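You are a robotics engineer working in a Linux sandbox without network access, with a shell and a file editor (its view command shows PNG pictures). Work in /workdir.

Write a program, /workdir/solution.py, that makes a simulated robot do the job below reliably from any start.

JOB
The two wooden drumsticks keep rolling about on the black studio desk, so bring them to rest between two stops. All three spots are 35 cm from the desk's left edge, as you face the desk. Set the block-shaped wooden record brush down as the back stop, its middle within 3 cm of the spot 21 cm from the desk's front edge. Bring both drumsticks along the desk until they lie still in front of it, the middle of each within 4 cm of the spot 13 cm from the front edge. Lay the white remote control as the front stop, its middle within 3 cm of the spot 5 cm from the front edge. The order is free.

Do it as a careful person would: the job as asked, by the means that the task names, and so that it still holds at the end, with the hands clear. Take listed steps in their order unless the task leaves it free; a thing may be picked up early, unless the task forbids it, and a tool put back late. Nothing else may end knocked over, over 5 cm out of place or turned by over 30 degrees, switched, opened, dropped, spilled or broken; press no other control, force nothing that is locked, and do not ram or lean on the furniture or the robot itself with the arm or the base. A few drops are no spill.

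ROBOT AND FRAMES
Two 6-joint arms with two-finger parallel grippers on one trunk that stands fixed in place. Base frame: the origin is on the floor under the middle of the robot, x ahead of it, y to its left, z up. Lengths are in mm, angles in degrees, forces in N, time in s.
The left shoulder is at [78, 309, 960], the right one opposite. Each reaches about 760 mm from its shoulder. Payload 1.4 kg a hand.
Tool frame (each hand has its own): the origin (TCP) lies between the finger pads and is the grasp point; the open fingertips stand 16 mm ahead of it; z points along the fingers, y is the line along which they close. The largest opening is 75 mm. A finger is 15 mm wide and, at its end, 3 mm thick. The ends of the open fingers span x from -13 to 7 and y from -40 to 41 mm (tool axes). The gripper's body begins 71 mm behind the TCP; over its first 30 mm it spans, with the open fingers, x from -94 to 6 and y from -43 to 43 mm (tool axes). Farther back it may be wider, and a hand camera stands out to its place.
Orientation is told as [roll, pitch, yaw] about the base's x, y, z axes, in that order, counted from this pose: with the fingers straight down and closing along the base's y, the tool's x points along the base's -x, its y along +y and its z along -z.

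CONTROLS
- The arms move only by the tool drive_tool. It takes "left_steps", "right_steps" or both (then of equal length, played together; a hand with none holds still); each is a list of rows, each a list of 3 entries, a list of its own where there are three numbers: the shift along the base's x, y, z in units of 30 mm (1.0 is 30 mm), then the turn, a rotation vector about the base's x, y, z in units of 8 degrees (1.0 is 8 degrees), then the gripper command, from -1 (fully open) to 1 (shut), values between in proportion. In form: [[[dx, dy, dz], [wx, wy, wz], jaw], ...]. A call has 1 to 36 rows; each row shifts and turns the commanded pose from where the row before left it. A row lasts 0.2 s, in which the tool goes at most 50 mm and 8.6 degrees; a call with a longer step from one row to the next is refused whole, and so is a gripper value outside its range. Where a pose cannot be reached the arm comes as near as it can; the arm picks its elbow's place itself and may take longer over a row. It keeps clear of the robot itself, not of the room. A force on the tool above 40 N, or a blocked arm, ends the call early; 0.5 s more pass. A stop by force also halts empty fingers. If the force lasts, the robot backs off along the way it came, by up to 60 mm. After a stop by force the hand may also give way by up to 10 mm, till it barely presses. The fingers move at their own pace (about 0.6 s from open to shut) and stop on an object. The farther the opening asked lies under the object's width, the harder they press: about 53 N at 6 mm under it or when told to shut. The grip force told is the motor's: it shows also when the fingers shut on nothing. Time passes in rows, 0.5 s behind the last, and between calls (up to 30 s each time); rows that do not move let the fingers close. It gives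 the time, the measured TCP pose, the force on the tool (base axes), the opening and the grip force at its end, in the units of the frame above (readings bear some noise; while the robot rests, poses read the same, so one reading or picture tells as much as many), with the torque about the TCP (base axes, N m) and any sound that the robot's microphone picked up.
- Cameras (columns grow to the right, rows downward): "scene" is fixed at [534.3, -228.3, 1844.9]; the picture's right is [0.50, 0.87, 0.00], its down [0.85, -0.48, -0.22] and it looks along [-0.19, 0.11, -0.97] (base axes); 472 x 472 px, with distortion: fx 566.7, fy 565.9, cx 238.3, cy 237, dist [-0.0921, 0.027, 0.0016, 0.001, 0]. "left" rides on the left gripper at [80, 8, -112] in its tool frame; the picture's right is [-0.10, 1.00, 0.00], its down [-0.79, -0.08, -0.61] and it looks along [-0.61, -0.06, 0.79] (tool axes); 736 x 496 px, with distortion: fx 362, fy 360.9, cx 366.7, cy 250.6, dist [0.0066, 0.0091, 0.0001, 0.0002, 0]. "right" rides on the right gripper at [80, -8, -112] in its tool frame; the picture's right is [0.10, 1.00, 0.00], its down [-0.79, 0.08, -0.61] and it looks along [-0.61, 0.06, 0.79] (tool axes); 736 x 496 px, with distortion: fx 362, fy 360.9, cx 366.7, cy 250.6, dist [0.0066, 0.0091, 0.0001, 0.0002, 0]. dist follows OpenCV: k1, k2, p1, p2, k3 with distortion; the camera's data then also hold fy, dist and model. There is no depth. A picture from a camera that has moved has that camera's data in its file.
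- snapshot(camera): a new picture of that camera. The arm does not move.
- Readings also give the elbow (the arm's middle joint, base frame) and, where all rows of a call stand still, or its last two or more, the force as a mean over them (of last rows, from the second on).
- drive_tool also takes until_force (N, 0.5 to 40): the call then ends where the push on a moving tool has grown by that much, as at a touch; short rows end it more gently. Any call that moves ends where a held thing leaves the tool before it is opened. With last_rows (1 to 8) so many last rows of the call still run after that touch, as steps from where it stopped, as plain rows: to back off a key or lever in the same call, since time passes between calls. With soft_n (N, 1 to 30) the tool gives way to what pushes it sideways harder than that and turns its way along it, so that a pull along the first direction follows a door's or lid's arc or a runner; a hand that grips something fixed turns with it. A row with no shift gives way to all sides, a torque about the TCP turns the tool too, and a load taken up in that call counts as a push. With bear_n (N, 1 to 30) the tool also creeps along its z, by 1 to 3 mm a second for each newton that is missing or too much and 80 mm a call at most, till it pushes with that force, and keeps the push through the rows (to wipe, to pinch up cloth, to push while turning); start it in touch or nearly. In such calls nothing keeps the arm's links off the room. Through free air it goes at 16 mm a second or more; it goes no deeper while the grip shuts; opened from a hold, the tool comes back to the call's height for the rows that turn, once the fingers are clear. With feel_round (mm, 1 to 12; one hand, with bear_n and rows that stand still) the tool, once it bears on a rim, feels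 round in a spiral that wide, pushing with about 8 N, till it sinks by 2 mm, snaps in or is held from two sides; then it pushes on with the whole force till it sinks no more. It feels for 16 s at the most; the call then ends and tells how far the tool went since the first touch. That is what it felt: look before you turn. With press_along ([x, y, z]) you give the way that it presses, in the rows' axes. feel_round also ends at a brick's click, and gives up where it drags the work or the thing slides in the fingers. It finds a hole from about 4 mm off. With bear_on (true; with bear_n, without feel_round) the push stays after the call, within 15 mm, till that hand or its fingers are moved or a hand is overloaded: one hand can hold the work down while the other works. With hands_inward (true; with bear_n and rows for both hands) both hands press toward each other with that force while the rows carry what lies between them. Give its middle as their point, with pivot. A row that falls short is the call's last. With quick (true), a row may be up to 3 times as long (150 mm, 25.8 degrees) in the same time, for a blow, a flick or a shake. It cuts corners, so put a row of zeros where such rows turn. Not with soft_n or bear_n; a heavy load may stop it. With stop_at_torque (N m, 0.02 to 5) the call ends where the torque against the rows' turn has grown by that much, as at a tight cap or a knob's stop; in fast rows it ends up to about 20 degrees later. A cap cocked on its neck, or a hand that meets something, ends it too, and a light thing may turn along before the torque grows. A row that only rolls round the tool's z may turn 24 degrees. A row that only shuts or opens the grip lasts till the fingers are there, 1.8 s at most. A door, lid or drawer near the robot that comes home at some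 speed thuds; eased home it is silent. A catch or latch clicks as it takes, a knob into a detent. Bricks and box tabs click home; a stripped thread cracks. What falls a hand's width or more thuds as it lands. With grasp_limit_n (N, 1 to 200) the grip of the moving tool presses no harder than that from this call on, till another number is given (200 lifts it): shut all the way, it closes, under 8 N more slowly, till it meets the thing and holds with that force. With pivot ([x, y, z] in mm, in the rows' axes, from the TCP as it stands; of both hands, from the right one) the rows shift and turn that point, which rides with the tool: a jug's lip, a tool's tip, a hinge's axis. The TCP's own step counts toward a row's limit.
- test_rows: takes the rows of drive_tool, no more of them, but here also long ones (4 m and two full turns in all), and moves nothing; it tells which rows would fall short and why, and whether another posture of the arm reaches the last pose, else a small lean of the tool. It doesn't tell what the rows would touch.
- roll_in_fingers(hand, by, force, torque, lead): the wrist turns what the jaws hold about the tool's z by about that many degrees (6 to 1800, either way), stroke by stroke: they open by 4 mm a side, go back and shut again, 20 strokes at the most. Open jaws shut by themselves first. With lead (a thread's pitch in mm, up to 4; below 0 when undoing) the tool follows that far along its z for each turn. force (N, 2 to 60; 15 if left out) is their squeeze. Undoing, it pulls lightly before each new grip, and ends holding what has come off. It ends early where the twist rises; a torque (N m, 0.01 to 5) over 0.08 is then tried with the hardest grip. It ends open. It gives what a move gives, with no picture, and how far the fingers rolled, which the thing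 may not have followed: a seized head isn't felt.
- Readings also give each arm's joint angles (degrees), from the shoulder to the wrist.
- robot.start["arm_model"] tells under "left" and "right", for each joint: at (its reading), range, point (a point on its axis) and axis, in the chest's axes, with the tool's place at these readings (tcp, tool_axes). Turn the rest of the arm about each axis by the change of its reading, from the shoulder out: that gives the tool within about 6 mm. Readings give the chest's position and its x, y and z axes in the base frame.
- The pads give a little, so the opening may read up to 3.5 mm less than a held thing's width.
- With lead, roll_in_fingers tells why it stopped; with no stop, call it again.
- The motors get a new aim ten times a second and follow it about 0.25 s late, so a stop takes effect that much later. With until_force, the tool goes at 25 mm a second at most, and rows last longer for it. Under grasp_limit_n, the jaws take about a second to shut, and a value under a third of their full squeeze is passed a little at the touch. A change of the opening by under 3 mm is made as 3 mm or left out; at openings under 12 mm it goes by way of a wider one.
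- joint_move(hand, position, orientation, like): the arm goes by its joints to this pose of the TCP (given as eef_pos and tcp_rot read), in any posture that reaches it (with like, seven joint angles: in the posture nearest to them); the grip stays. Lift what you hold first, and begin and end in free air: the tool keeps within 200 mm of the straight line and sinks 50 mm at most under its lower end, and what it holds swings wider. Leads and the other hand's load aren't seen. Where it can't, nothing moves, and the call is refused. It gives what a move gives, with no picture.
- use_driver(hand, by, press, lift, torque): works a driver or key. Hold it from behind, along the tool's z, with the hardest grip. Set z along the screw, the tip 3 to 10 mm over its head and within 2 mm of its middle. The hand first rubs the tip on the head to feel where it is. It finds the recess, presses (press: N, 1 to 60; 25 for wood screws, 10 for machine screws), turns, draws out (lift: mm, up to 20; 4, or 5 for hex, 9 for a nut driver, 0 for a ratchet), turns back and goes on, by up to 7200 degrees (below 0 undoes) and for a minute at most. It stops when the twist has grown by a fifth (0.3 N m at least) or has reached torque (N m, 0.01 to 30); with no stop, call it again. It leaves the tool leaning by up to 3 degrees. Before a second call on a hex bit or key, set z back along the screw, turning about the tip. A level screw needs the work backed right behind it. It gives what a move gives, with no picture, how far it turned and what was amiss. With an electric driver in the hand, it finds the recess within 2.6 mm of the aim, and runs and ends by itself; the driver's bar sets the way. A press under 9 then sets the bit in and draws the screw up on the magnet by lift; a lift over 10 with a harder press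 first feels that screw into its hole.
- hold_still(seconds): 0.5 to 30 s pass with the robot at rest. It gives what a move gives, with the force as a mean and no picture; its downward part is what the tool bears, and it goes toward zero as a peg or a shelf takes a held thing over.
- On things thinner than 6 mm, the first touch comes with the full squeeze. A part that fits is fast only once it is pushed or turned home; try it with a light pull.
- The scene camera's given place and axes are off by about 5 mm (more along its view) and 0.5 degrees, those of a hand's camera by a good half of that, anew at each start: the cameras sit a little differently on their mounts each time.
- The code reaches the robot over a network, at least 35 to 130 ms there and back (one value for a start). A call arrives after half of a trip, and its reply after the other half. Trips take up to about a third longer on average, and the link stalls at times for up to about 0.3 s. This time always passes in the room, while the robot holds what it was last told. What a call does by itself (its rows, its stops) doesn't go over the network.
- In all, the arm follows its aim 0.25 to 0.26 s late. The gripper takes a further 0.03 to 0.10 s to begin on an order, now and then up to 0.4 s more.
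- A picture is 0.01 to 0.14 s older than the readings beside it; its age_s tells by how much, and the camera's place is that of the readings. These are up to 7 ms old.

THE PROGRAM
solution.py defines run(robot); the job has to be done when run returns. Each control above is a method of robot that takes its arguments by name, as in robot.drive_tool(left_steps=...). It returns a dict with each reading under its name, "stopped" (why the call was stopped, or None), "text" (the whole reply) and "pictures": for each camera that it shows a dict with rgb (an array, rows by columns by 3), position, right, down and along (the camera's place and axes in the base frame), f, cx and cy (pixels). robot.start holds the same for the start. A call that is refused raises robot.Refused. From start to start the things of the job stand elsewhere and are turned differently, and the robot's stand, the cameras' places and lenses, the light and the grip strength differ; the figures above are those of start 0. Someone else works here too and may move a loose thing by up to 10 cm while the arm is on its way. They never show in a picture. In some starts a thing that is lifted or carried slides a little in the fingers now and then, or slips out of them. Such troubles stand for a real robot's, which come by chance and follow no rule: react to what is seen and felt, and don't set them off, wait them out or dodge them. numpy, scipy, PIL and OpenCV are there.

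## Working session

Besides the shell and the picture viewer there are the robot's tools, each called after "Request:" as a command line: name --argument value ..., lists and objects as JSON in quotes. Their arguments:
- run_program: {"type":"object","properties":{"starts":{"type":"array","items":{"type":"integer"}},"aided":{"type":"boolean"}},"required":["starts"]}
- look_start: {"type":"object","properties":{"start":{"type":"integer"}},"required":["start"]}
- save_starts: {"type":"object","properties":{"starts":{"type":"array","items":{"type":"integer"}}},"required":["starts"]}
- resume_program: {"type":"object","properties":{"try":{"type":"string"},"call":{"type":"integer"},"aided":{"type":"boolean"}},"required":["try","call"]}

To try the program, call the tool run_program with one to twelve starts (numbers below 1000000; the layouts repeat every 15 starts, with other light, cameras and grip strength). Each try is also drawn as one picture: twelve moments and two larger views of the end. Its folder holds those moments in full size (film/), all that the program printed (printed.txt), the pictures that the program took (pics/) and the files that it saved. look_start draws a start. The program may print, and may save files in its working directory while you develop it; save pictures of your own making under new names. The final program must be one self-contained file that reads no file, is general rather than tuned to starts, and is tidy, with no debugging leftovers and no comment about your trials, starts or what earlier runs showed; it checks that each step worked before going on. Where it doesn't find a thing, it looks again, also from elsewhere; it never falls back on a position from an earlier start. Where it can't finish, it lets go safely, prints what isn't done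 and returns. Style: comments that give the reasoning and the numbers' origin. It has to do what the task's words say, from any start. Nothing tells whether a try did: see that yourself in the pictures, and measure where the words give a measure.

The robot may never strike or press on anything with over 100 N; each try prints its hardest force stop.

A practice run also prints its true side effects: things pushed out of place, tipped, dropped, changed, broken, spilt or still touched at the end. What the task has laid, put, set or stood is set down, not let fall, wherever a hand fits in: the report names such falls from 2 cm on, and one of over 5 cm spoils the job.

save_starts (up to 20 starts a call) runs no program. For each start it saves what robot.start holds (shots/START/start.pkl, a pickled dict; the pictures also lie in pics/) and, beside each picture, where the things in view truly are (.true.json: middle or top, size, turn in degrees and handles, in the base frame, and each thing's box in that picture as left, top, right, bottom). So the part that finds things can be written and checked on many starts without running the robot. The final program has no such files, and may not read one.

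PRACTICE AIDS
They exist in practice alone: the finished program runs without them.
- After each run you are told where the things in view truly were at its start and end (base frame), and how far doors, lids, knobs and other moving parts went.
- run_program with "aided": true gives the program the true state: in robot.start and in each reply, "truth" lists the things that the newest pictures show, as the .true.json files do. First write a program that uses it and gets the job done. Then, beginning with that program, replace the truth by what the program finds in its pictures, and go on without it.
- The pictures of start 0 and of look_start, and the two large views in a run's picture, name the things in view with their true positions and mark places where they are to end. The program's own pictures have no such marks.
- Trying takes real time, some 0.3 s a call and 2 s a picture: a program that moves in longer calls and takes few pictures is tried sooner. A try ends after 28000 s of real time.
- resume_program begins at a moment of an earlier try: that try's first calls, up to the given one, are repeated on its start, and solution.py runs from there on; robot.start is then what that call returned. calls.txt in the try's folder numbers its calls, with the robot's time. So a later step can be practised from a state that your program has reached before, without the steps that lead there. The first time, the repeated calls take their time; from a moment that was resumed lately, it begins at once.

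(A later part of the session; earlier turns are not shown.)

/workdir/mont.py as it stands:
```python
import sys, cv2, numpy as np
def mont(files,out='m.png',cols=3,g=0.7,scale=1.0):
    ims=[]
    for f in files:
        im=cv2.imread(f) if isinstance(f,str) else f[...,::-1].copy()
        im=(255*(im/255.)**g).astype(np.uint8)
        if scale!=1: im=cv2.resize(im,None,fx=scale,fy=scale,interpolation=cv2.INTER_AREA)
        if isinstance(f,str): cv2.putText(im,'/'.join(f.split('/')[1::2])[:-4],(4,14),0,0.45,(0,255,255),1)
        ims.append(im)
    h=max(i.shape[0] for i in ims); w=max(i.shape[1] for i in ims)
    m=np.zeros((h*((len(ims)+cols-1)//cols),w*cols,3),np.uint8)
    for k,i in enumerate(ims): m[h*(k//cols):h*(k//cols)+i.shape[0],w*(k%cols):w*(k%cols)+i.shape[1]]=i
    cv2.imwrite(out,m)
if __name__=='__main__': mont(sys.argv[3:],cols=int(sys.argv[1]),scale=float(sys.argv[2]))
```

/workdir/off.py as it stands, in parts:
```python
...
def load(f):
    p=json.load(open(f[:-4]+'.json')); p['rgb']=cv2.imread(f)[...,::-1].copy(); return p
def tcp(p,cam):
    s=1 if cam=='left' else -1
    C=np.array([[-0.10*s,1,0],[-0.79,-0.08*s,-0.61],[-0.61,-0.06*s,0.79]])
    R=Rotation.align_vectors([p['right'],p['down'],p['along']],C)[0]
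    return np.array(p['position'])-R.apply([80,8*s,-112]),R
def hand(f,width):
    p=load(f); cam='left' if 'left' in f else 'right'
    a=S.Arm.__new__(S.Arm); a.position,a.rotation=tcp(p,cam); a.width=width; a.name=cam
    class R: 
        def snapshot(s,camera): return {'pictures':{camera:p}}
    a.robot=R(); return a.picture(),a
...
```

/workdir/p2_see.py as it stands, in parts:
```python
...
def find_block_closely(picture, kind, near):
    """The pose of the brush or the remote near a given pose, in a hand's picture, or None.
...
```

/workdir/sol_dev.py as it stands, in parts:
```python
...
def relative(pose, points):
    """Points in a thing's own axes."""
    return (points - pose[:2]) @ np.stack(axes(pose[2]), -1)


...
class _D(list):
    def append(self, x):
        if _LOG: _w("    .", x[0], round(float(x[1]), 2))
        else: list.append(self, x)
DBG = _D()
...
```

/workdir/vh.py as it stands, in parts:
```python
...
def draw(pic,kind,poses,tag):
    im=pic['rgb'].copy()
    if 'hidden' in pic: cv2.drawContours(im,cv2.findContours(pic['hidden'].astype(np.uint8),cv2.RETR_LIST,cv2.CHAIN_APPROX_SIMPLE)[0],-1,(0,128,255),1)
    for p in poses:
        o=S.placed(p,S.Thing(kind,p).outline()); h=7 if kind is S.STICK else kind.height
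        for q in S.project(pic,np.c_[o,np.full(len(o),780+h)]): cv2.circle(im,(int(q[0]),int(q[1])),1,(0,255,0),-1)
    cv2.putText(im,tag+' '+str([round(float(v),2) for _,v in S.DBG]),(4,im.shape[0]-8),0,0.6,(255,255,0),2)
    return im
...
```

Request:
run_program --starts '[1013,1014,1015,1016,1017,1018,1019,1020]'

```text
start 1013: the program ran to its end; ended at 200 s after 114 calls; force stops 0; side effects: none; picture: runs/025_start1013/film.png
truly, at the start (base frame, mm): velvet brush middle [494.0, -72.0, 795.0], turned -90.0 degrees; studio desk top [490.0, -520.0, 780.0], turned -90.0 degrees; drumstick middle [430.0, -293.0, 787.0], turned -90.0 degrees; drumstick middle [385.0, -293.0, 787.0], turned -90.0 degrees; remote control middle [388.0, 96.0, 787.0], turned -160.0 degrees; remote control brightness five key middle [379.0, 88.0, 794.0], slid to -0.0 (shut 0.0, open 1.0); remote control brightness two key middle [385.0, 71.0, 794.0], slid to -0.0 (shut 0.0, open 1.0); remote control brightness eight key middle [372.0, 105.0, 794.0], slid to -0.0 (shut 0.0, open 1.0); remote control pink key middle [391.0, 54.0, 794.0], slid to -0.0 (shut 0.0, open 1.0); remote control brightness four key middle [389.0, 92.0, 794.0], slid to -0.0 (shut 0.0, open 1.0); remote control brightness one key middle [396.0, 75.0, 794.0], slid to -0.0 (shut 0.0, open 1.0); remote control brightness seven key middle [383.0, 109.0, 794.0], slid to -0.0 (shut 0.0, open 1.0); remote control blue key middle [402.0, 58.0, 794.0], slid to -0.0 (shut 0.0, open 1.0); remote control brightness three key middle [400.0, 96.0, 794.0], slid to -0.0 (shut 0.0, open 1.0); remote control white key middle [406.0, 79.0, 794.0], slid to -0.0 (shut 0.0, open 1.0); remote control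 brightness six key middle [394.0, 113.0, 794.0], slid to -0.0 (shut 0.0, open 1.0)
truly, at the end (base frame, mm): velvet brush middle [560.0, -58.0, 795.0], turned -89.0 degrees; studio desk top [490.0, -520.0, 780.0], turned -90.0 degrees; drumstick middle [496.0, -60.0, 787.0], turned -90.0 degrees; drumstick middle [457.0, -56.0, 787.0], turned -90.0 degrees; remote control middle [396.0, -70.0, 787.0], turned -180.0 degrees; music keyboard low g key middle [376.0, -415.0, 643.0], turned to -0.0 degrees (shut 0.0, open 4.0); music keyboard low a key middle [376.0, -439.0, 643.0], turned to -0.0 degrees (shut 0.0, open 4.0); music keyboard low f key middle [383.0, -390.0, 643.0], turned to -0.0 degrees (shut 0.0, open 4.0); music keyboard low d key middle [376.0, -345.0, 643.0], turned to -0.0 degrees (shut 0.0, open 4.0); music keyboard low e key middle [383.0, -370.0, 643.0], turned to -0.0 degrees (shut 0.0, open 4.0); music keyboard low b key middle [383.0, -464.0, 643.0], turned to -0.0 degrees (shut 0.0, open 4.0); remote control pink key middle [385.0, -110.0, 794.0], slid to -0.0 (shut 0.0, open 1.0); music keyboard middle c key middle [383.0, -484.0, 643.0], turned to -0.0 degrees (shut 0.0, open 4.0); music keyboard middle d key middle [376.0, -509.0, 643.0], turned to -0.0 degrees (shut 0.0, open 4.0); music keyboard low c key middle [383.0, -320.0, 643.0], turned to -0.0 degrees (shut 0.0, open 4.0); remote control blue key middle [397.0, -110.0, 794.0], slid to -0.0 (shut 0.0, open 1.0)
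truly, parts that move: remote control brightness five key slides from 0 (shut) to 1 (open) mm: -0 at the start, -0 to -0 on the way, -0 at the end; remote control brightness two key slides from 0 (shut) to 1 (open) mm: -0 at the start, -0 to -0 on the way, -0 at the end; remote control brightness eight key slides from 0 (shut) to 1 (open) mm: -0 at the start, -0 to -0 on the way, -0 at the end; remote control pink key slides from 0 (shut) to 1 (open) mm: -0 at the start, -0 to -0 on the way, -0 at the end; remote control brightness four key slides from 0 (shut) to 1 (open) mm: -0 at the start, -0 to -0 on the way, -0 at the end; remote control brightness one key slides from 0 (shut) to 1 (open) mm: -0 at the start, -0 to -0 on the way, -0 at the end; remote control brightness seven key slides from 0 (shut) to 1 (open) mm: -0 at the start, -0 to -0 on the way, -0 at the end; remote control blue key slides from 0 (shut) to 1 (open) mm: -0 at the start, -0 to -0 on the way, -0 at the end
Done: record brush 5 mm from its spot.
Done: drumstick 13 mm from its spot.
Done: drumstick 27 mm from its spot.
Done: remote control 11 mm from its spot.

start 1014: the program ran to its end; ended at 195 s after 124 calls; force stops 0; side effects: none; picture: runs/025_start1014/film.png
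truly, at the start (base frame, mm): velvet brush middle [500.0, -79.0, 795.0], turned -90.0 degrees; studio desk top [490.0, -520.0, 780.0], turned -90.0 degrees; drumstick middle [440.0, -275.0, 787.0], turned -86.0 degrees; drumstick middle [385.0, -293.0, 787.0], turned -90.0 degrees; remote control middle [392.0, 220.0, 787.0], turned -160.0 degrees; remote control brightness two key middle [389.0, 195.0, 794.0], slid to -0.0 (shut 0.0, open 1.0); remote control blue key middle [406.0, 182.0, 794.0], slid to -0.0 (shut 0.0, open 1.0); remote control brightness five key middle [383.0, 212.0, 794.0], slid to -0.0 (shut 0.0, open 1.0); remote control brightness one key middle [400.0, 199.0, 794.0], slid to -0.0 (shut 0.0, open 1.0); remote control brightness eight key middle [376.0, 229.0, 794.0], slid to -0.0 (shut 0.0, open 1.0); remote control brightness four key middle [393.0, 216.0, 794.0], slid to -0.0 (shut 0.0, open 1.0); remote control teal key middle [417.0, 186.0, 794.0], slid to -0.0 (shut 0.0, open 1.0); remote control white key middle [410.0, 203.0, 794.0], slid to -0.0 (shut 0.0, open 1.0); remote control brightness seven key middle [387.0, 233.0, 794.0], slid to -0.0 (shut 0.0, open 1.0); remote control brightness three key middle [404.0, 220.0, 794.0], slid to -0.0 (shut 0.0, open 1.0); remote control brightness six key middle [398.0, 237.0, 794.0], slid to -0.0 (shut 0.0, open 1.0)
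truly, at the end (base frame, mm): velvet brush middle [556.0, -55.0, 795.0], turned -87.0 degrees; studio desk top [490.0, -520.0, 780.0], turned -90.0 degrees; drumstick middle [496.0, -55.0, 787.0], turned -89.0 degrees; drumstick middle [461.0, -59.0, 787.0], turned -90.0 degrees; remote control middle [405.0, -55.0, 787.0], turned 179.0 degrees; music keyboard low g key middle [376.0, -415.0, 643.0], turned to -0.0 degrees (shut 0.0, open 4.0); music keyboard low a key middle [376.0, -439.0, 643.0], turned to -0.0 degrees (shut 0.0, open 4.0); music keyboard low d key middle [376.0, -345.0, 643.0], turned to -0.0 degrees (shut 0.0, open 4.0); music keyboard low f key middle [383.0, -390.0, 643.0], turned to -0.0 degrees (shut 0.0, open 4.0); music keyboard low e key middle [383.0, -370.0, 643.0], turned to -0.0 degrees (shut 0.0, open 4.0); music keyboard low b key middle [383.0, -464.0, 643.0], turned to -0.0 degrees (shut 0.0, open 4.0); music keyboard low c key middle [383.0, -320.0, 643.0], turned to -0.0 degrees (shut 0.0, open 4.0); music keyboard middle c key middle [383.0, -484.0, 643.0], turned to -0.0 degrees (shut 0.0, open 4.0); music keyboard middle d key middle [376.0, -509.0, 643.0], turned to -0.0 degrees (shut 0.0, open 4.0); music keyboard lowest b key middle [383.0, -299.0, 643.0], turned to -0.0 degrees (shut 0.0, open 4.0); music keyboard low f sharp key middle [415.0, -404.0, 649.0], turned to -0.0 degrees (shut 0.0, open 4.0)
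truly, parts that move: remote control brightness two key slides from 0 (shut) to 1 (open) mm: -0 at the start, -0 to -0 on the way, -0 at the end; remote control blue key slides from 0 (shut) to 1 (open) mm: -0 at the start, -0 to -0 on the way, -0 at the end; remote control brightness five key slides from 0 (shut) to 1 (open) mm: -0 at the start, -0 to -0 on the way, -0 at the end; remote control brightness one key slides from 0 (shut) to 1 (open) mm: -0 at the start, -0 to -0 on the way, -0 at the end; remote control brightness eight key slides from 0 (shut) to 1 (open) mm: -0 at the start, -0 to -0 on the way, -0 at the end; remote control brightness four key slides from 0 (shut) to 1 (open) mm: -0 at the start, -0 to -0 on the way, -0 at the end; remote control teal key slides from 0 (shut) to 1 (open) mm: -0 at the start, -0 to -0 on the way, -0 at the end; remote control white key slides from 0 (shut) to 1 (open) mm: -0 at the start, -0 to -0 on the way, -0 at the end
Done: record brush 9 mm from its spot.
Done: drumstick 13 mm from its spot.
Done: drumstick 23 mm from its spot.
Done: remote control 2 mm from its spot.

start 1015: the program ran to its end; ended at 232 s after 150 calls; force stops 0; side effects: none; picture: runs/025_start1015/film.png
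truly, at the start (base frame, mm): velvet brush middle [373.0, -40.0, 795.0], turned -90.0 degrees; studio desk top [490.0, -570.0, 780.0], turned -90.0 degrees; drumstick middle [430.0, -343.0, 787.0], turned -90.0 degrees; drumstick middle [383.0, -336.0, 787.0], turned -95.0 degrees; remote control middle [417.0, 120.0, 787.0], turned -160.0 degrees; music keyboard lowest d key middle [376.0, -230.0, 643.0], turned to -0.0 degrees (shut 0.0, open 4.0); music keyboard lowest e key middle [383.0, -255.0, 643.0], turned to -0.0 degrees (shut 0.0, open 4.0); music keyboard lowest f key middle [383.0, -276.0, 643.0], turned to -0.0 degrees (shut 0.0, open 4.0); music keyboard lowest g key middle [376.0, -301.0, 643.0], turned to -0.0 degrees (shut 0.0, open 4.0); remote control brightness eight key middle [401.0, 129.0, 794.0], slid to -0.0 (shut 0.0, open 1.0); remote control brightness seven key middle [412.0, 133.0, 794.0], slid to -0.0 (shut 0.0, open 1.0); remote control brightness six key middle [423.0, 137.0, 794.0], slid to -0.0 (shut 0.0, open 1.0); music keyboard lowest d sharp key middle [415.0, -242.0, 649.0], turned to -0.0 degrees (shut 0.0, open 4.0); music keyboard lowest c key middle [383.0, -205.0, 643.0], turned to -0.0 degrees (shut 0.0, open 4.0); music keyboard lowest a key middle [376.0, -324.0, 643.0], turned to -0.0 degrees (shut 0.0, open 4.0); music keyboard lowest f sharp key middle [415.0, -289.0, 649.0], turned to -0.0 degrees (shut 0.0, open 4.0)
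truly, at the end (base frame, mm): velvet brush middle [559.0, -100.0, 795.0], turned -93.0 degrees; studio desk top [490.0, -570.0, 780.0], turned -90.0 degrees; drumstick middle [493.0, -105.0, 787.0], turned -90.0 degrees; drumstick middle [458.0, -105.0, 787.0], turned -90.0 degrees; remote control middle [398.0, -104.0, 787.0], turned -179.0 degrees; remote control pink key middle [387.0, -144.0, 794.0], slid to -0.0 (shut 0.0, open 1.0); remote control blue key middle [398.0, -144.0, 794.0], slid to -0.0 (shut 0.0, open 1.0); remote control brightness two key middle [386.0, -126.0, 794.0], slid to -0.0 (shut 0.0, open 1.0); remote control teal key middle [410.0, -144.0, 794.0], slid to -0.0 (shut 0.0, open 1.0); remote control brightness one key middle [398.0, -126.0, 794.0], slid to -0.0 (shut 0.0, open 1.0); music keyboard low d key middle [376.0, -395.0, 643.0], turned to -0.0 degrees (shut 0.0, open 4.0); remote control brightness five key middle [386.0, -108.0, 794.0], slid to -0.0 (shut 0.0, open 1.0); music keyboard low e key middle [383.0, -420.0, 643.0], turned to -0.0 degrees (shut 0.0, open 4.0); music keyboard low c key middle [383.0, -370.0, 643.0], turned to -0.0 degrees (shut 0.0, open 4.0); remote control white key middle [409.0, -126.0, 794.0], slid to -0.0 (shut 0.0, open 1.0); music keyboard low g key middle [376.0, -465.0, 643.0], turned to -0.0 degrees (shut 0.0, open 4.0)
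truly, parts that move: music keyboard lowest d key turns from 0 (shut) to 4 (open) degrees: -0 at the start, -0 to -0 on the way, -0 at the end; music keyboard lowest e key turns from 0 (shut) to 4 (open) degrees: -0 at the start, -0 to -0 on the way, -0 at the end; music keyboard lowest f key turns from 0 (shut) to 4 (open) degrees: -0 at the start, -0 to -0 on the way, -0 at the end; music keyboard lowest g key turns from 0 (shut) to 4 (open) degrees: -0 at the start, -0 to -0 on the way, -0 at the end; remote control brightness eight key slides from 0 (shut) to 1 (open) mm: -0 at the start, -0 to -0 on the way, -0 at the end; remote control brightness seven key slides from 0 (shut) to 1 (open) mm: -0 at the start, -0 to -0 on the way, -0 at the end; remote control brightness six key slides from 0 (shut) to 1 (open) mm: -0 at the start, -0 to -0 on the way, -0 at the end; music keyboard lowest d sharp key turns from 0 (shut) to 4 (open) degrees: -0 at the start, -0 to -0 on the way, -0 at the end
Done: record brush 6 mm from its spot.
Done: drumstick 10 mm from its spot.
Done: drumstick 25 mm from its spot.
Done: remote control 6 mm from its spot.

start 1016: the program ran to its end; ended at 248 s after 158 calls; force stops 0; side effects: none; picture: runs/025_start1016/film.png
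truly, at the start (base frame, mm): velvet brush middle [513.0, 72.0, 795.0], turned -90.0 degrees; studio desk top [490.0, -520.0, 780.0], turned -90.0 degrees; drumstick middle [430.0, -293.0, 787.0], turned -90.0 degrees; drumstick middle [366.0, -239.0, 787.0], turned 93.0 degrees; remote control middle [378.0, 178.0, 787.0], turned -160.0 degrees; remote control pink key middle [381.0, 136.0, 794.0], slid to -0.0 (shut 0.0, open 1.0); remote control brightness two key middle [375.0, 153.0, 794.0], slid to -0.0 (shut 0.0, open 1.0); remote control brightness five key middle [369.0, 170.0, 794.0], slid to -0.0 (shut 0.0, open 1.0); remote control blue key middle [392.0, 140.0, 794.0], slid to -0.0 (shut 0.0, open 1.0); remote control brightness one key middle [386.0, 157.0, 794.0], slid to -0.0 (shut 0.0, open 1.0); remote control brightness eight key middle [362.0, 187.0, 794.0], slid to -0.0 (shut 0.0, open 1.0); remote control brightness four key middle [379.0, 174.0, 794.0], slid to -0.0 (shut 0.0, open 1.0); remote control teal key middle [403.0, 144.0, 794.0], slid to -0.0 (shut 0.0, open 1.0); remote control white key middle [396.0, 161.0, 794.0], slid to -0.0 (shut 0.0, open 1.0); remote control brightness seven key middle [373.0, 191.0, 794.0], slid to -0.0 (shut 0.0, open 1.0); remote control brightness three key middle [390.0, 178.0, 794.0], slid to -0.0 (shut 0.0, open 1.0)
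truly, at the end (base frame, mm): velvet brush middle [544.0, -56.0, 795.0], turned -87.0 degrees; studio desk top [490.0, -520.0, 780.0], turned -90.0 degrees; drumstick middle [486.0, -55.0, 787.0], turned -90.0 degrees; drumstick middle [452.0, -53.0, 787.0], turned 90.0 degrees; remote control middle [385.0, -54.0, 787.0], turned -179.0 degrees; music keyboard low g key middle [376.0, -415.0, 643.0], turned to -0.0 degrees (shut 0.0, open 4.0); music keyboard low a key middle [376.0, -439.0, 643.0], turned to -0.0 degrees (shut 0.0, open 4.0); music keyboard low d key middle [376.0, -345.0, 643.0], turned to -0.0 degrees (shut 0.0, open 4.0); music keyboard low f key middle [383.0, -390.0, 643.0], turned to -0.0 degrees (shut 0.0, open 4.0); music keyboard low e key middle [383.0, -370.0, 643.0], turned to -0.0 degrees (shut 0.0, open 4.0); music keyboard low b key middle [383.0, -464.0, 643.0], turned to -0.0 degrees (shut 0.0, open 4.0); music keyboard middle c key middle [383.0, -484.0, 643.0], turned to -0.0 degrees (shut 0.0, open 4.0); music keyboard low c key middle [383.0, -320.0, 643.0], turned to -0.0 degrees (shut 0.0, open 4.0); music keyboard middle d key middle [376.0, -509.0, 643.0], turned to -0.0 degrees (shut 0.0, open 4.0); remote control pink key middle [374.0, -94.0, 794.0], slid to -0.0 (shut 0.0, open 1.0); music keyboard low f sharp key middle [415.0, -404.0, 649.0], turned to -0.0 degrees (shut 0.0, open 4.0)
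truly, parts that move: remote control pink key slides from 0 (shut) to 1 (open) mm: -0 at the start, -0 to -0 on the way, -0 at the end; remote control brightness two key slides from 0 (shut) to 1 (open) mm: -0 at the start, -0 to -0 on the way, -0 at the end; remote control brightness five key slides from 0 (shut) to 1 (open) mm: -0 at the start, -0 to -0 on the way, -0 at the end; remote control blue key slides from 0 (shut) to 1 (open) mm: -0 at the start, -0 to -0 on the way, -0 at the end; remote control brightness one key slides from 0 (shut) to 1 (open) mm: -0 at the start, -0 to -0 on the way, -0 at the end; remote control brightness eight key slides from 0 (shut) to 1 (open) mm: -0 at the start, -0 to -0 on the way, -0 at the end; remote control brightness four key slides from 0 (shut) to 1 (open) mm: -0 at the start, -0 to -0 on the way, -0 at the end; remote control teal key slides from 0 (shut) to 1 (open) mm: -0 at the start, -0 to -0 on the way, -0 at the end
Moving the remote control: a finger has come down on something; looking again.
Moving the remote control: the left arm was stopped: stopped in row 8 (left hand): the held thing left the tool; the commanded pose is now the measured one; looking again.
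Done: record brush 19 mm from its spot.
Done: drumstick 4 mm from its spot.
Done: drumstick 30 mm from its spot.
Done: remote control 18 mm from its spot.

start 1017: the program ran to its end; ended at 257 s after 153 calls; force stops 0; side effects: none; picture: runs/025_start1017/film.png
truly, at the start (base frame, mm): velvet brush middle [532.0, -41.0, 795.0], turned -90.0 degrees; studio desk top [490.0, -570.0, 780.0], turned -90.0 degrees; drumstick middle [446.0, -315.0, 787.0], turned 83.0 degrees; drumstick middle [385.0, -343.0, 787.0], turned -90.0 degrees; remote control middle [389.0, 139.0, 787.0], turned -160.0 degrees; remote control brightness seven key middle [384.0, 152.0, 794.0], slid to -0.0 (shut 0.0, open 1.0); remote control brightness six key middle [395.0, 156.0, 794.0], slid to -0.0 (shut 0.0, open 1.0); remote control brightness eight key middle [373.0, 148.0, 794.0], slid to -0.0 (shut 0.0, open 1.0); music keyboard lowest d key middle [376.0, -230.0, 643.0], turned to -0.0 degrees (shut 0.0, open 4.0); music keyboard lowest e key middle [383.0, -255.0, 643.0], turned to -0.0 degrees (shut 0.0, open 4.0); music keyboard lowest f key middle [383.0, -276.0, 643.0], turned to -0.0 degrees (shut 0.0, open 4.0); music keyboard lowest g key middle [376.0, -301.0, 643.0], turned to -0.0 degrees (shut 0.0, open 4.0); music keyboard lowest d sharp key middle [415.0, -242.0, 649.0], turned to -0.0 degrees (shut 0.0, open 4.0); music keyboard lowest c key middle [383.0, -205.0, 643.0], turned to -0.0 degrees (shut 0.0, open 4.0); music keyboard lowest c sharp key middle [415.0, -219.0, 649.0], turned to -0.0 degrees (shut 0.0, open 4.0); music keyboard lowest f sharp key middle [415.0, -289.0, 649.0], turned to -0.0 degrees (shut 0.0, open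 4.0)
truly, at the end (base frame, mm): velvet brush middle [560.0, -105.0, 795.0], turned -88.0 degrees; studio desk top [490.0, -570.0, 780.0], turned -90.0 degrees; drumstick middle [496.0, -114.0, 787.0], turned 90.0 degrees; drumstick middle [459.0, -130.0, 787.0], turned -90.0 degrees; remote control middle [400.0, -109.0, 787.0], turned -180.0 degrees; remote control pink key middle [389.0, -149.0, 794.0], slid to -0.0 (shut 0.0, open 1.0); remote control blue key middle [400.0, -149.0, 794.0], slid to -0.0 (shut 0.0, open 1.0); remote control brightness two key middle [389.0, -131.0, 794.0], slid to -0.0 (shut 0.0, open 1.0); remote control teal key middle [412.0, -149.0, 794.0], slid to -0.0 (shut 0.0, open 1.0); remote control brightness one key middle [400.0, -131.0, 794.0], slid to -0.0 (shut 0.0, open 1.0); remote control brightness five key middle [388.0, -113.0, 794.0], slid to -0.0 (shut 0.0, open 1.0); remote control white key middle [412.0, -131.0, 794.0], slid to -0.0 (shut 0.0, open 1.0); remote control brightness four key middle [400.0, -113.0, 794.0], slid to -0.0 (shut 0.0, open 1.0); music keyboard low d key middle [376.0, -395.0, 643.0], turned to -0.0 degrees (shut 0.0, open 4.0); remote control brightness eight key middle [388.0, -95.0, 794.0], slid to -0.0 (shut 0.0, open 1.0); music keyboard low c key middle [383.0, -370.0, 643.0], turned to -0.0 degrees (shut 0.0, open 4.0)
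truly, parts that move: remote control brightness seven key slides from 0 (shut) to 1 (open) mm: -0 at the start, -0 to -0 on the way, -0 at the end; remote control brightness six key slides from 0 (shut) to 1 (open) mm: -0 at the start, -0 to -0 on the way, -0 at the end; remote control brightness eight key slides from 0 (shut) to 1 (open) mm: -0 at the start, -0 to -0 on the way, -0 at the end; music keyboard lowest d key turns from 0 (shut) to 4 (open) degrees: -0 at the start, -0 to -0 on the way, -0 at the end; music keyboard lowest e key turns from 0 (shut) to 4 (open) degrees: -0 at the start, -0 to -0 on the way, -0 at the end; music keyboard lowest f key turns from 0 (shut) to 4 (open) degrees: -0 at the start, -0 to -0 on the way, -0 at the end; music keyboard lowest g key turns from 0 (shut) to 4 (open) degrees: -0 at the start, -0 to -0 on the way, -0 at the end; music keyboard lowest d sharp key turns from 0 (shut) to 4 (open) degrees: -0 at the start, -0 to -0 on the way, -0 at the end
Moving the record brush: the record brush is no longer where it was seen; looking again.
Done: record brush 7 mm from its spot.
Done: drumstick 14 mm from its spot.
Done: drumstick 29 mm from its spot.
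Done: remote control 3 mm from its spot.

start 1018: the program ran to its end; ended at 259 s after 179 calls; force stops 0; side effects: none; picture: runs/025_start1018/film.png
truly, at the start (base frame, mm): velvet brush middle [473.0, 67.0, 795.0], turned -90.0 degrees; studio desk top [490.0, -520.0, 780.0], turned -90.0 degrees; drumstick middle [439.0, -253.0, 787.0], turned 98.0 degrees; drumstick middle [385.0, -293.0, 787.0], turned -90.0 degrees; remote control middle [379.0, 146.0, 787.0], turned -160.0 degrees; music keyboard lowest f sharp key middle [415.0, -239.0, 649.0], turned to -0.0 degrees (shut 0.0, open 4.0); music keyboard lowest d sharp key middle [415.0, -192.0, 649.0], turned to -0.0 degrees (shut 0.0, open 4.0); music keyboard lowest g sharp key middle [415.0, -263.0, 649.0], turned to -0.0 degrees (shut 0.0, open 4.0); music keyboard lowest f key middle [383.0, -226.0, 643.0], turned to -0.0 degrees (shut 0.0, open 4.0); music keyboard lowest e key middle [383.0, -205.0, 643.0], turned to -0.0 degrees (shut 0.0, open 4.0); music keyboard lowest c sharp key middle [415.0, -169.0, 649.0], turned to -0.0 degrees (shut 0.0, open 4.0); music keyboard lowest g key middle [376.0, -251.0, 643.0], turned to -0.0 degrees (shut 0.0, open 4.0); music keyboard lowest d key middle [376.0, -180.0, 643.0], turned to -0.0 degrees (shut 0.0, open 4.0); music keyboard lowest a sharp key middle [415.0, -286.0, 649.0], turned to -0.0 degrees (shut 0.0, open 4.0); key deck undo key middle [646.0, -134.0, 820.0], slid to -0.0 (shut 0.0, open 3.0); music keyboard lowest a key middle [376.0, -274.0, 643.0], turned to -0.0 degrees (shut 0.0, open 4.0)
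truly, at the end (base frame, mm): velvet brush middle [549.0, -56.0, 795.0], turned -87.0 degrees; studio desk top [490.0, -520.0, 780.0], turned -90.0 degrees; drumstick middle [493.0, -60.0, 787.0], turned 91.0 degrees; drumstick middle [461.0, -60.0, 787.0], turned -89.0 degrees; remote control middle [397.0, -61.0, 787.0], turned 180.0 degrees; music keyboard low g key middle [376.0, -415.0, 643.0], turned to -0.0 degrees (shut 0.0, open 4.0); music keyboard low a key middle [376.0, -439.0, 643.0], turned to -0.0 degrees (shut 0.0, open 4.0); music keyboard low d key middle [376.0, -345.0, 643.0], turned to -0.0 degrees (shut 0.0, open 4.0); music keyboard low f key middle [383.0, -390.0, 643.0], turned to -0.0 degrees (shut 0.0, open 4.0); music keyboard low e key middle [383.0, -370.0, 643.0], turned to -0.0 degrees (shut 0.0, open 4.0); music keyboard low b key middle [383.0, -464.0, 643.0], turned to -0.0 degrees (shut 0.0, open 4.0); music keyboard low c key middle [383.0, -320.0, 643.0], turned to -0.0 degrees (shut 0.0, open 4.0); music keyboard middle c key middle [383.0, -484.0, 643.0], turned to -0.0 degrees (shut 0.0, open 4.0); remote control pink key middle [385.0, -101.0, 794.0], slid to -0.0 (shut 0.0, open 1.0); music keyboard middle d key middle [376.0, -509.0, 643.0], turned to -0.0 degrees (shut 0.0, open 4.0); music keyboard lowest b key middle [383.0, -299.0, 643.0], turned to -0.0 degrees (shut 0.0, open 4.0)
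truly, parts that move: music keyboard lowest f sharp key turns from 0 (shut) to 4 (open) degrees: -0 at the start, -0 to -0 on the way, -0 at the end; music keyboard lowest d sharp key turns from 0 (shut) to 4 (open) degrees: -0 at the start, -0 to -0 on the way, -0 at the end; music keyboard lowest g sharp key turns from 0 (shut) to 4 (open) degrees: -0 at the start, -0 to -0 on the way, -0 at the end; music keyboard lowest f key turns from 0 (shut) to 4 (open) degrees: -0 at the start, -0 to -0 on the way, -0 at the end; music keyboard lowest e key turns from 0 (shut) to 4 (open) degrees: -0 at the start, -0 to -0 on the way, -0 at the end; music keyboard lowest c sharp key turns from 0 (shut) to 4 (open) degrees: -0 at the start, -0 to -0 on the way, -0 at the end; music keyboard lowest g key turns from 0 (shut) to 4 (open) degrees: -0 at the start, -0 to -0 on the way, -0 at the end; music keyboard lowest d key turns from 0 (shut) to 4 (open) degrees: -0 at the start, -0 to -0 on the way, -0 at the end
Moving the remote control: a finger has come down on something; looking again.
Done: record brush 19 mm from its spot.
Done: drumstick 9 mm from its spot.
Done: drumstick 25 mm from its spot.
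Done: remote control 8 mm from its spot.

start 1019: the program ran to its end; ended at 238 s after 155 calls; force stops 0; side effects: none; picture: runs/025_start1019/film.png
truly, at the start (base frame, mm): velvet brush middle [473.0, -85.0, 795.0], turned -90.0 degrees; studio desk top [490.0, -520.0, 780.0], turned -90.0 degrees; drumstick middle [430.0, -293.0, 787.0], turned -90.0 degrees; drumstick middle [384.0, -257.0, 787.0], turned 89.0 degrees; remote control middle [410.0, 183.0, 787.0], turned -160.0 degrees; remote control pink key middle [413.0, 141.0, 794.0], slid to -0.0 (shut 0.0, open 1.0); remote control brightness two key middle [407.0, 158.0, 794.0], slid to -0.0 (shut 0.0, open 1.0); remote control blue key middle [424.0, 145.0, 794.0], slid to -0.0 (shut 0.0, open 1.0); remote control brightness five key middle [401.0, 175.0, 794.0], slid to -0.0 (shut 0.0, open 1.0); remote control brightness one key middle [418.0, 162.0, 794.0], slid to -0.0 (shut 0.0, open 1.0); remote control brightness eight key middle [394.0, 192.0, 794.0], slid to -0.0 (shut 0.0, open 1.0); remote control teal key middle [435.0, 149.0, 794.0], slid to -0.0 (shut 0.0, open 1.0); remote control brightness four key middle [411.0, 179.0, 794.0], slid to -0.0 (shut 0.0, open 1.0); remote control white key middle [428.0, 166.0, 794.0], slid to -0.0 (shut 0.0, open 1.0); remote control brightness seven key middle [405.0, 196.0, 794.0], slid to -0.0 (shut 0.0, open 1.0); remote control brightness three key middle [422.0, 183.0, 794.0], slid to -0.0 (shut 0.0, open 1.0)
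truly, at the end (base frame, mm): velvet brush middle [547.0, -55.0, 795.0], turned -89.0 degrees; studio desk top [490.0, -520.0, 780.0], turned -90.0 degrees; drumstick middle [481.0, -62.0, 787.0], turned -90.0 degrees; drumstick middle [451.0, -51.0, 787.0], turned 90.0 degrees; remote control middle [389.0, -61.0, 787.0], turned 180.0 degrees; music keyboard low g key middle [376.0, -415.0, 643.0], turned to -0.0 degrees (shut 0.0, open 4.0); music keyboard low a key middle [376.0, -439.0, 643.0], turned to -0.0 degrees (shut 0.0, open 4.0); music keyboard low d key middle [376.0, -345.0, 643.0], turned to -0.0 degrees (shut 0.0, open 4.0); music keyboard low f key middle [383.0, -390.0, 643.0], turned to -0.0 degrees (shut 0.0, open 4.0); music keyboard low e key middle [383.0, -370.0, 643.0], turned to -0.0 degrees (shut 0.0, open 4.0); remote control pink key middle [377.0, -100.0, 794.0], slid to -0.0 (shut 0.0, open 1.0); music keyboard low b key middle [383.0, -464.0, 643.0], turned to -0.0 degrees (shut 0.0, open 4.0); music keyboard low c key middle [383.0, -320.0, 643.0], turned to -0.0 degrees (shut 0.0, open 4.0); remote control blue key middle [389.0, -101.0, 794.0], slid to -0.0 (shut 0.0, open 1.0); music keyboard middle c key middle [383.0, -484.0, 643.0], turned to -0.0 degrees (shut 0.0, open 4.0); music keyboard middle d key middle [376.0, -509.0, 643.0], turned to -0.0 degrees (shut 0.0, open 4.0)
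truly, parts that move: remote control pink key slides from 0 (shut) to 1 (open) mm: -0 at the start, -0 to -0 on the way, -0 at the end; remote control brightness two key slides from 0 (shut) to 1 (open) mm: -0 at the start, -0 to -0 on the way, -0 at the end; remote control blue key slides from 0 (shut) to 1 (open) mm: -0 at the start, -0 to -0 on the way, -0 at the end; remote control brightness five key slides from 0 (shut) to 1 (open) mm: -0 at the start, -0 to -0 on the way, -0 at the end; remote control brightness one key slides from 0 (shut) to 1 (open) mm: -0 at the start, -0 to -0 on the way, -0 at the end; remote control brightness eight key slides from 0 (shut) to 1 (open) mm: -0 at the start, -0 to -0 on the way, -0 at the end; remote control teal key slides from 0 (shut) to 1 (open) mm: -0 at the start, -0 to -0 on the way, -0 at the end; remote control brightness four key slides from 0 (shut) to 1 (open) mm: -0 at the start, -0 to -0 on the way, -0 at the end
Moving the record brush: the record brush is no longer where it was seen; looking again.
Done: record brush 18 mm from its spot.
Done: drumstick 3 mm from its spot.
Done: drumstick 33 mm from its spot.
Done: remote control 15 mm from its spot.

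start 1020: the program ran to its end; ended at 232 s after 147 calls; force stops 0; side effects: none; picture: runs/025_start1020/film.png
truly, at the start (base frame, mm): velvet brush middle [530.0, 21.0, 795.0], turned -90.0 degrees; studio desk top [490.0, -520.0, 780.0], turned -90.0 degrees; drumstick middle [430.0, -293.0, 787.0], turned -90.0 degrees; drumstick middle [385.0, -293.0, 787.0], turned -90.0 degrees; remote control middle [414.0, 173.0, 787.0], turned -160.0 degrees; remote control pink key middle [417.0, 131.0, 794.0], slid to -0.0 (shut 0.0, open 1.0); remote control brightness two key middle [411.0, 148.0, 794.0], slid to -0.0 (shut 0.0, open 1.0); remote control brightness five key middle [405.0, 165.0, 794.0], slid to -0.0 (shut 0.0, open 1.0); remote control blue key middle [428.0, 135.0, 794.0], slid to -0.0 (shut 0.0, open 1.0); remote control brightness one key middle [422.0, 152.0, 794.0], slid to -0.0 (shut 0.0, open 1.0); remote control brightness eight key middle [398.0, 182.0, 794.0], slid to -0.0 (shut 0.0, open 1.0); remote control brightness four key middle [415.0, 169.0, 794.0], slid to -0.0 (shut 0.0, open 1.0); remote control brightness seven key middle [409.0, 186.0, 794.0], slid to -0.0 (shut 0.0, open 1.0); remote control teal key middle [439.0, 139.0, 794.0], slid to -0.0 (shut 0.0, open 1.0); remote control white key middle [432.0, 156.0, 794.0], slid to -0.0 (shut 0.0, open 1.0); remote control brightness three key middle [426.0, 173.0, 794.0], slid to -0.0 (shut 0.0, open 1.0)
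truly, at the end (base frame, mm): velvet brush middle [553.0, -54.0, 795.0], turned -90.0 degrees; studio desk top [490.0, -520.0, 780.0], turned -90.0 degrees; drumstick middle [496.0, -58.0, 787.0], turned -89.0 degrees; drumstick middle [459.0, -57.0, 787.0], turned -90.0 degrees; remote control middle [403.0, -55.0, 787.0], turned 180.0 degrees; music keyboard low g key middle [376.0, -415.0, 643.0], turned to -0.0 degrees (shut 0.0, open 4.0); music keyboard low a key middle [376.0, -439.0, 643.0], turned to -0.0 degrees (shut 0.0, open 4.0); music keyboard low d key middle [376.0, -345.0, 643.0], turned to -0.0 degrees (shut 0.0, open 4.0); music keyboard low f key middle [383.0, -390.0, 643.0], turned to -0.0 degrees (shut 0.0, open 4.0); music keyboard low e key middle [383.0, -370.0, 643.0], turned to -0.0 degrees (shut 0.0, open 4.0); music keyboard low b key middle [383.0, -464.0, 643.0], turned to -0.0 degrees (shut 0.0, open 4.0); music keyboard low c key middle [383.0, -320.0, 643.0], turned to -0.0 degrees (shut 0.0, open 4.0); music keyboard middle c key middle [383.0, -484.0, 643.0], turned to -0.0 degrees (shut 0.0, open 4.0); music keyboard middle d key middle [376.0, -509.0, 643.0], turned to -0.0 degrees (shut 0.0, open 4.0); music keyboard low f sharp key middle [415.0, -404.0, 649.0], turned to -0.0 degrees (shut 0.0, open 4.0); music keyboard lowest b key middle [383.0, -299.0, 643.0], turned to -0.0 degrees (shut 0.0, open 4.0)
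truly, parts that move: remote control pink key slides from 0 (shut) to 1 (open) mm: -0 at the start, -0 to -0 on the way, -0 at the end; remote control brightness two key slides from 0 (shut) to 1 (open) mm: -0 at the start, -0 to -0 on the way, -0 at the end; remote control brightness five key slides from 0 (shut) to 1 (open) mm: -0 at the start, -0 to -0 on the way, -0 at the end; remote control blue key slides from 0 (shut) to 1 (open) mm: -0 at the start, -0 to -0 on the way, -0 at the end; remote control brightness one key slides from 0 (shut) to 1 (open) mm: -0 at the start, -0 to -0 on the way, -0 at the end; remote control brightness eight key slides from 0 (shut) to 1 (open) mm: -0 at the start, -0 to -0 on the way, -0 at the end; remote control brightness four key slides from 0 (shut) to 1 (open) mm: -0 at the start, -0 to -0 on the way, -0 at the end; remote control brightness seven key slides from 0 (shut) to 1 (open) mm: -0 at the start, -0 to -0 on the way, -0 at the end
Done: record brush 10 mm from its spot.
Done: drumstick 14 mm from its spot.
Done: drumstick 23 mm from its spot.
Done: remote control 1 mm from its spot.
```

```bash
cd /workdir; ls runs/025_start1016/pics | grep -E "(left|right).png" | tr '\n' ' '; echo; ls runs/025_start1018/pics | grep -E "(left|right).png" | tr '\n' ' '; python3 - <<'EOF'
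import off,glob,numpy as np
for r in ('1016','1018'):
    for f in sorted(glob.glob(f'runs/025_start{r}/pics/*_left.png'))[1:]:
        p=off.load(f); pos,R=off.tcp(p,'left'); print(r,f[-12:-4],pos.round(1),R.apply([0,0,1]).round(2),R.apply([0,1,0]).round(2))
EOF
```

```text
000_left.png 000_right.png 008_left.png 010_left.png 018_right.png 021_right.png 051_right.png 054_right.png 080_right.png 083_right.png 112_left.png 115_left.png 130_left.png 132_left.png 152_right.png 155_right.png 
000_left.png 000_right.png 007_left.png 010_left.png 018_right.png 020_right.png 049_right.png 052_right.png 094_right.png 097_right.png 118_right.png 122_right.png 152_left.png 155_left.png 172_left.png 175_left.png 1016 008_left [370.8 168.8 852.4] [-0. -0. -1.] [ 0.9  0.3 -0. ]
1016 010_left [390.7 162.5 817.8] [ 0. -0. -1.] [ 1.   0.2 -0. ]
1016 112_left [376.4 196.9 853.1] [ 0.1 -0.3 -0.9] [0.9 0.4 0. ]
1016 115_left [384.8 183.5 820.8] [ 0.1 -0.3 -0.9] [ 1.   0.2 -0. ]
1016 130_left [367.8 202.4 853.2] [ 0.1 -0.3 -0.9] [ 0.9  0.3 -0. ]
1016 132_left [375.9 189.1 823.5] [ 0.1 -0.3 -0.9] [1.  0.2 0. ]
1018 007_left [383.4 139.1 851.7] [-0. -0. -1.] [ 0.9  0.4 -0. ]
1018 010_left [381.3 140.  814.7] [-0. -0. -1.] [ 0.9  0.3 -0. ]
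1018 152_left [368.7 170.4 852.5] [ 0.1 -0.3 -0.9] [ 0.9  0.4 -0. ]
1018 155_left [374.7 157.9 817.8] [ 0.1 -0.3 -0.9] [ 0.9  0.3 -0. ]
1018 172_left [363.1 175.  852.5] [ 0.1 -0.3 -0.9] [0.9 0.3 0. ]
1018 175_left [366.7 163.2 819.9] [ 0.1 -0.3 -0.9] [0.9 0.3 0. ]
```

View /workdir/runs/025_start1018/film.png

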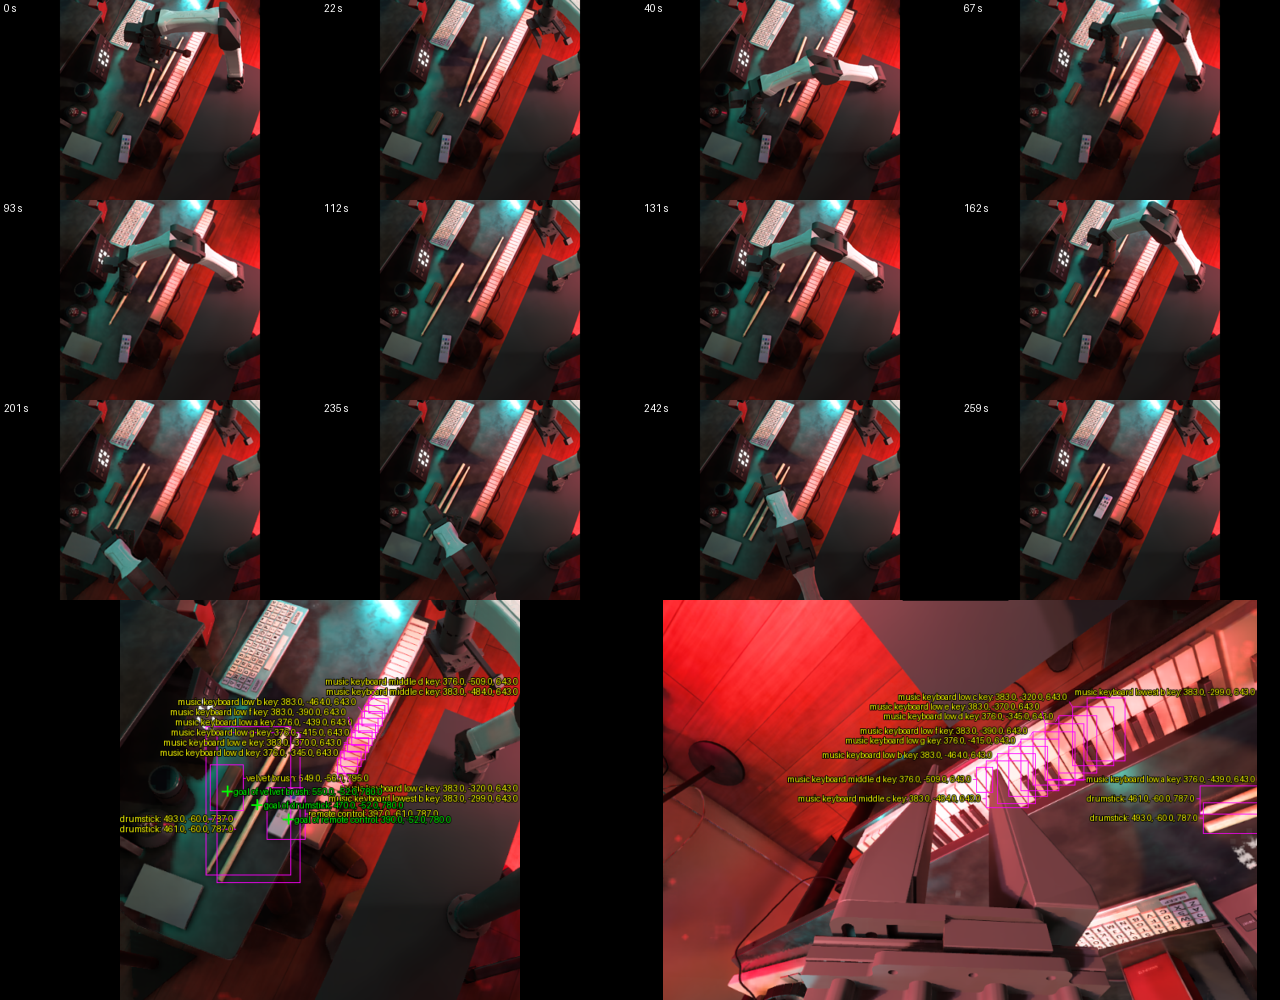

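```bash
cd /workdir && python3 - <<'EOF'
import off,glob,numpy as np,sol_dev as S
from vh import draw
from mont import mont
ims=[]
for r,ns,b in (('1016',(112,115,130,132),np.array([378,178,np.radians(110)])),('1018',(152,155,172,175),np.array([379,146,np.radians(110)]))):
    for n in ns:
        p,a=off.hand(f'runs/025_start{r}/pics/{n:03d}_left.png',57); S.DBG.clear()
        q=S.find_block_closely(p,S.REMOTE,b); print(r,n,a.position.round(1),q*[1,1,57.3], S.relative(q,a.position[:2]))
        ims.append(draw(p,S.REMOTE,[q],f'{r} {n}')[:400,170:570])
mont(ims,cols=4,scale=0.9,g=0.7)
EOF
sed -n '128,160p' runs/025_start1018/calls.txt | tr '\n' ';'
```

```text
1016 112 [376.4 196.9 853.1] [386.  176.5 103.3] [22.1  4.6]
1016 115 [384.8 183.5 820.8] [387.1 173.7 103.7] [10.1 -0.1]
1016 130 [367.8 202.4 853.2] [378.4 173.8 103.4] [30.3  3.7]
1016 132 [375.9 189.1 823.5] [378.6 171.  103. ] [18.3 -1.4]
1018 152 [368.7 170.4 852.5] [376.3 153.5 109.8] [18.6  1.4]
1018 155 [374.7 157.9 817.8] [376.7 155.5 110.9] [3. 1.]
1018 172 [363.1 175.  852.5] [371.  150.5 108.9] [25.8 -0.5]
1018 175 [366.7 163.2 819.9] [371.4 151.  109.2] [13.2  0.5]
128 184.4 s drive_tool;129 186.4 s drive_tool;130 190.8 s drive_tool;131 190.8 s snapshot;132 196.2 s drive_tool;133 196.3 s snapshot;134 198.0 s drive_tool;135 198.8 s drive_tool;136 198.8 s snapshot;137 200.2 s drive_tool;138 200.9 s drive_tool;139 202.1 s drive_tool;140 202.9 s drive_tool;141 203.6 s drive_tool;142 204.4 s drive_tool;143 205.2 s drive_tool;144 205.9 s drive_tool;145 206.9 s drive_tool;146 208.5 s drive_tool;147 210.4 s drive_tool;148 213.9 s drive_tool;149 214.0 s snapshot;150 220.0 s drive_tool;151 220.0 s snapshot;152 221.8 s drive_tool;153 222.6 s drive_tool;154 222.6 s snapshot;155 223.9 s drive_tool;156 224.8 s drive_tool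;157 225.6 s drive_tool;158 226.8 s drive_tool;159 227.7 s drive_tool;160 229.3 s drive_tool;
```

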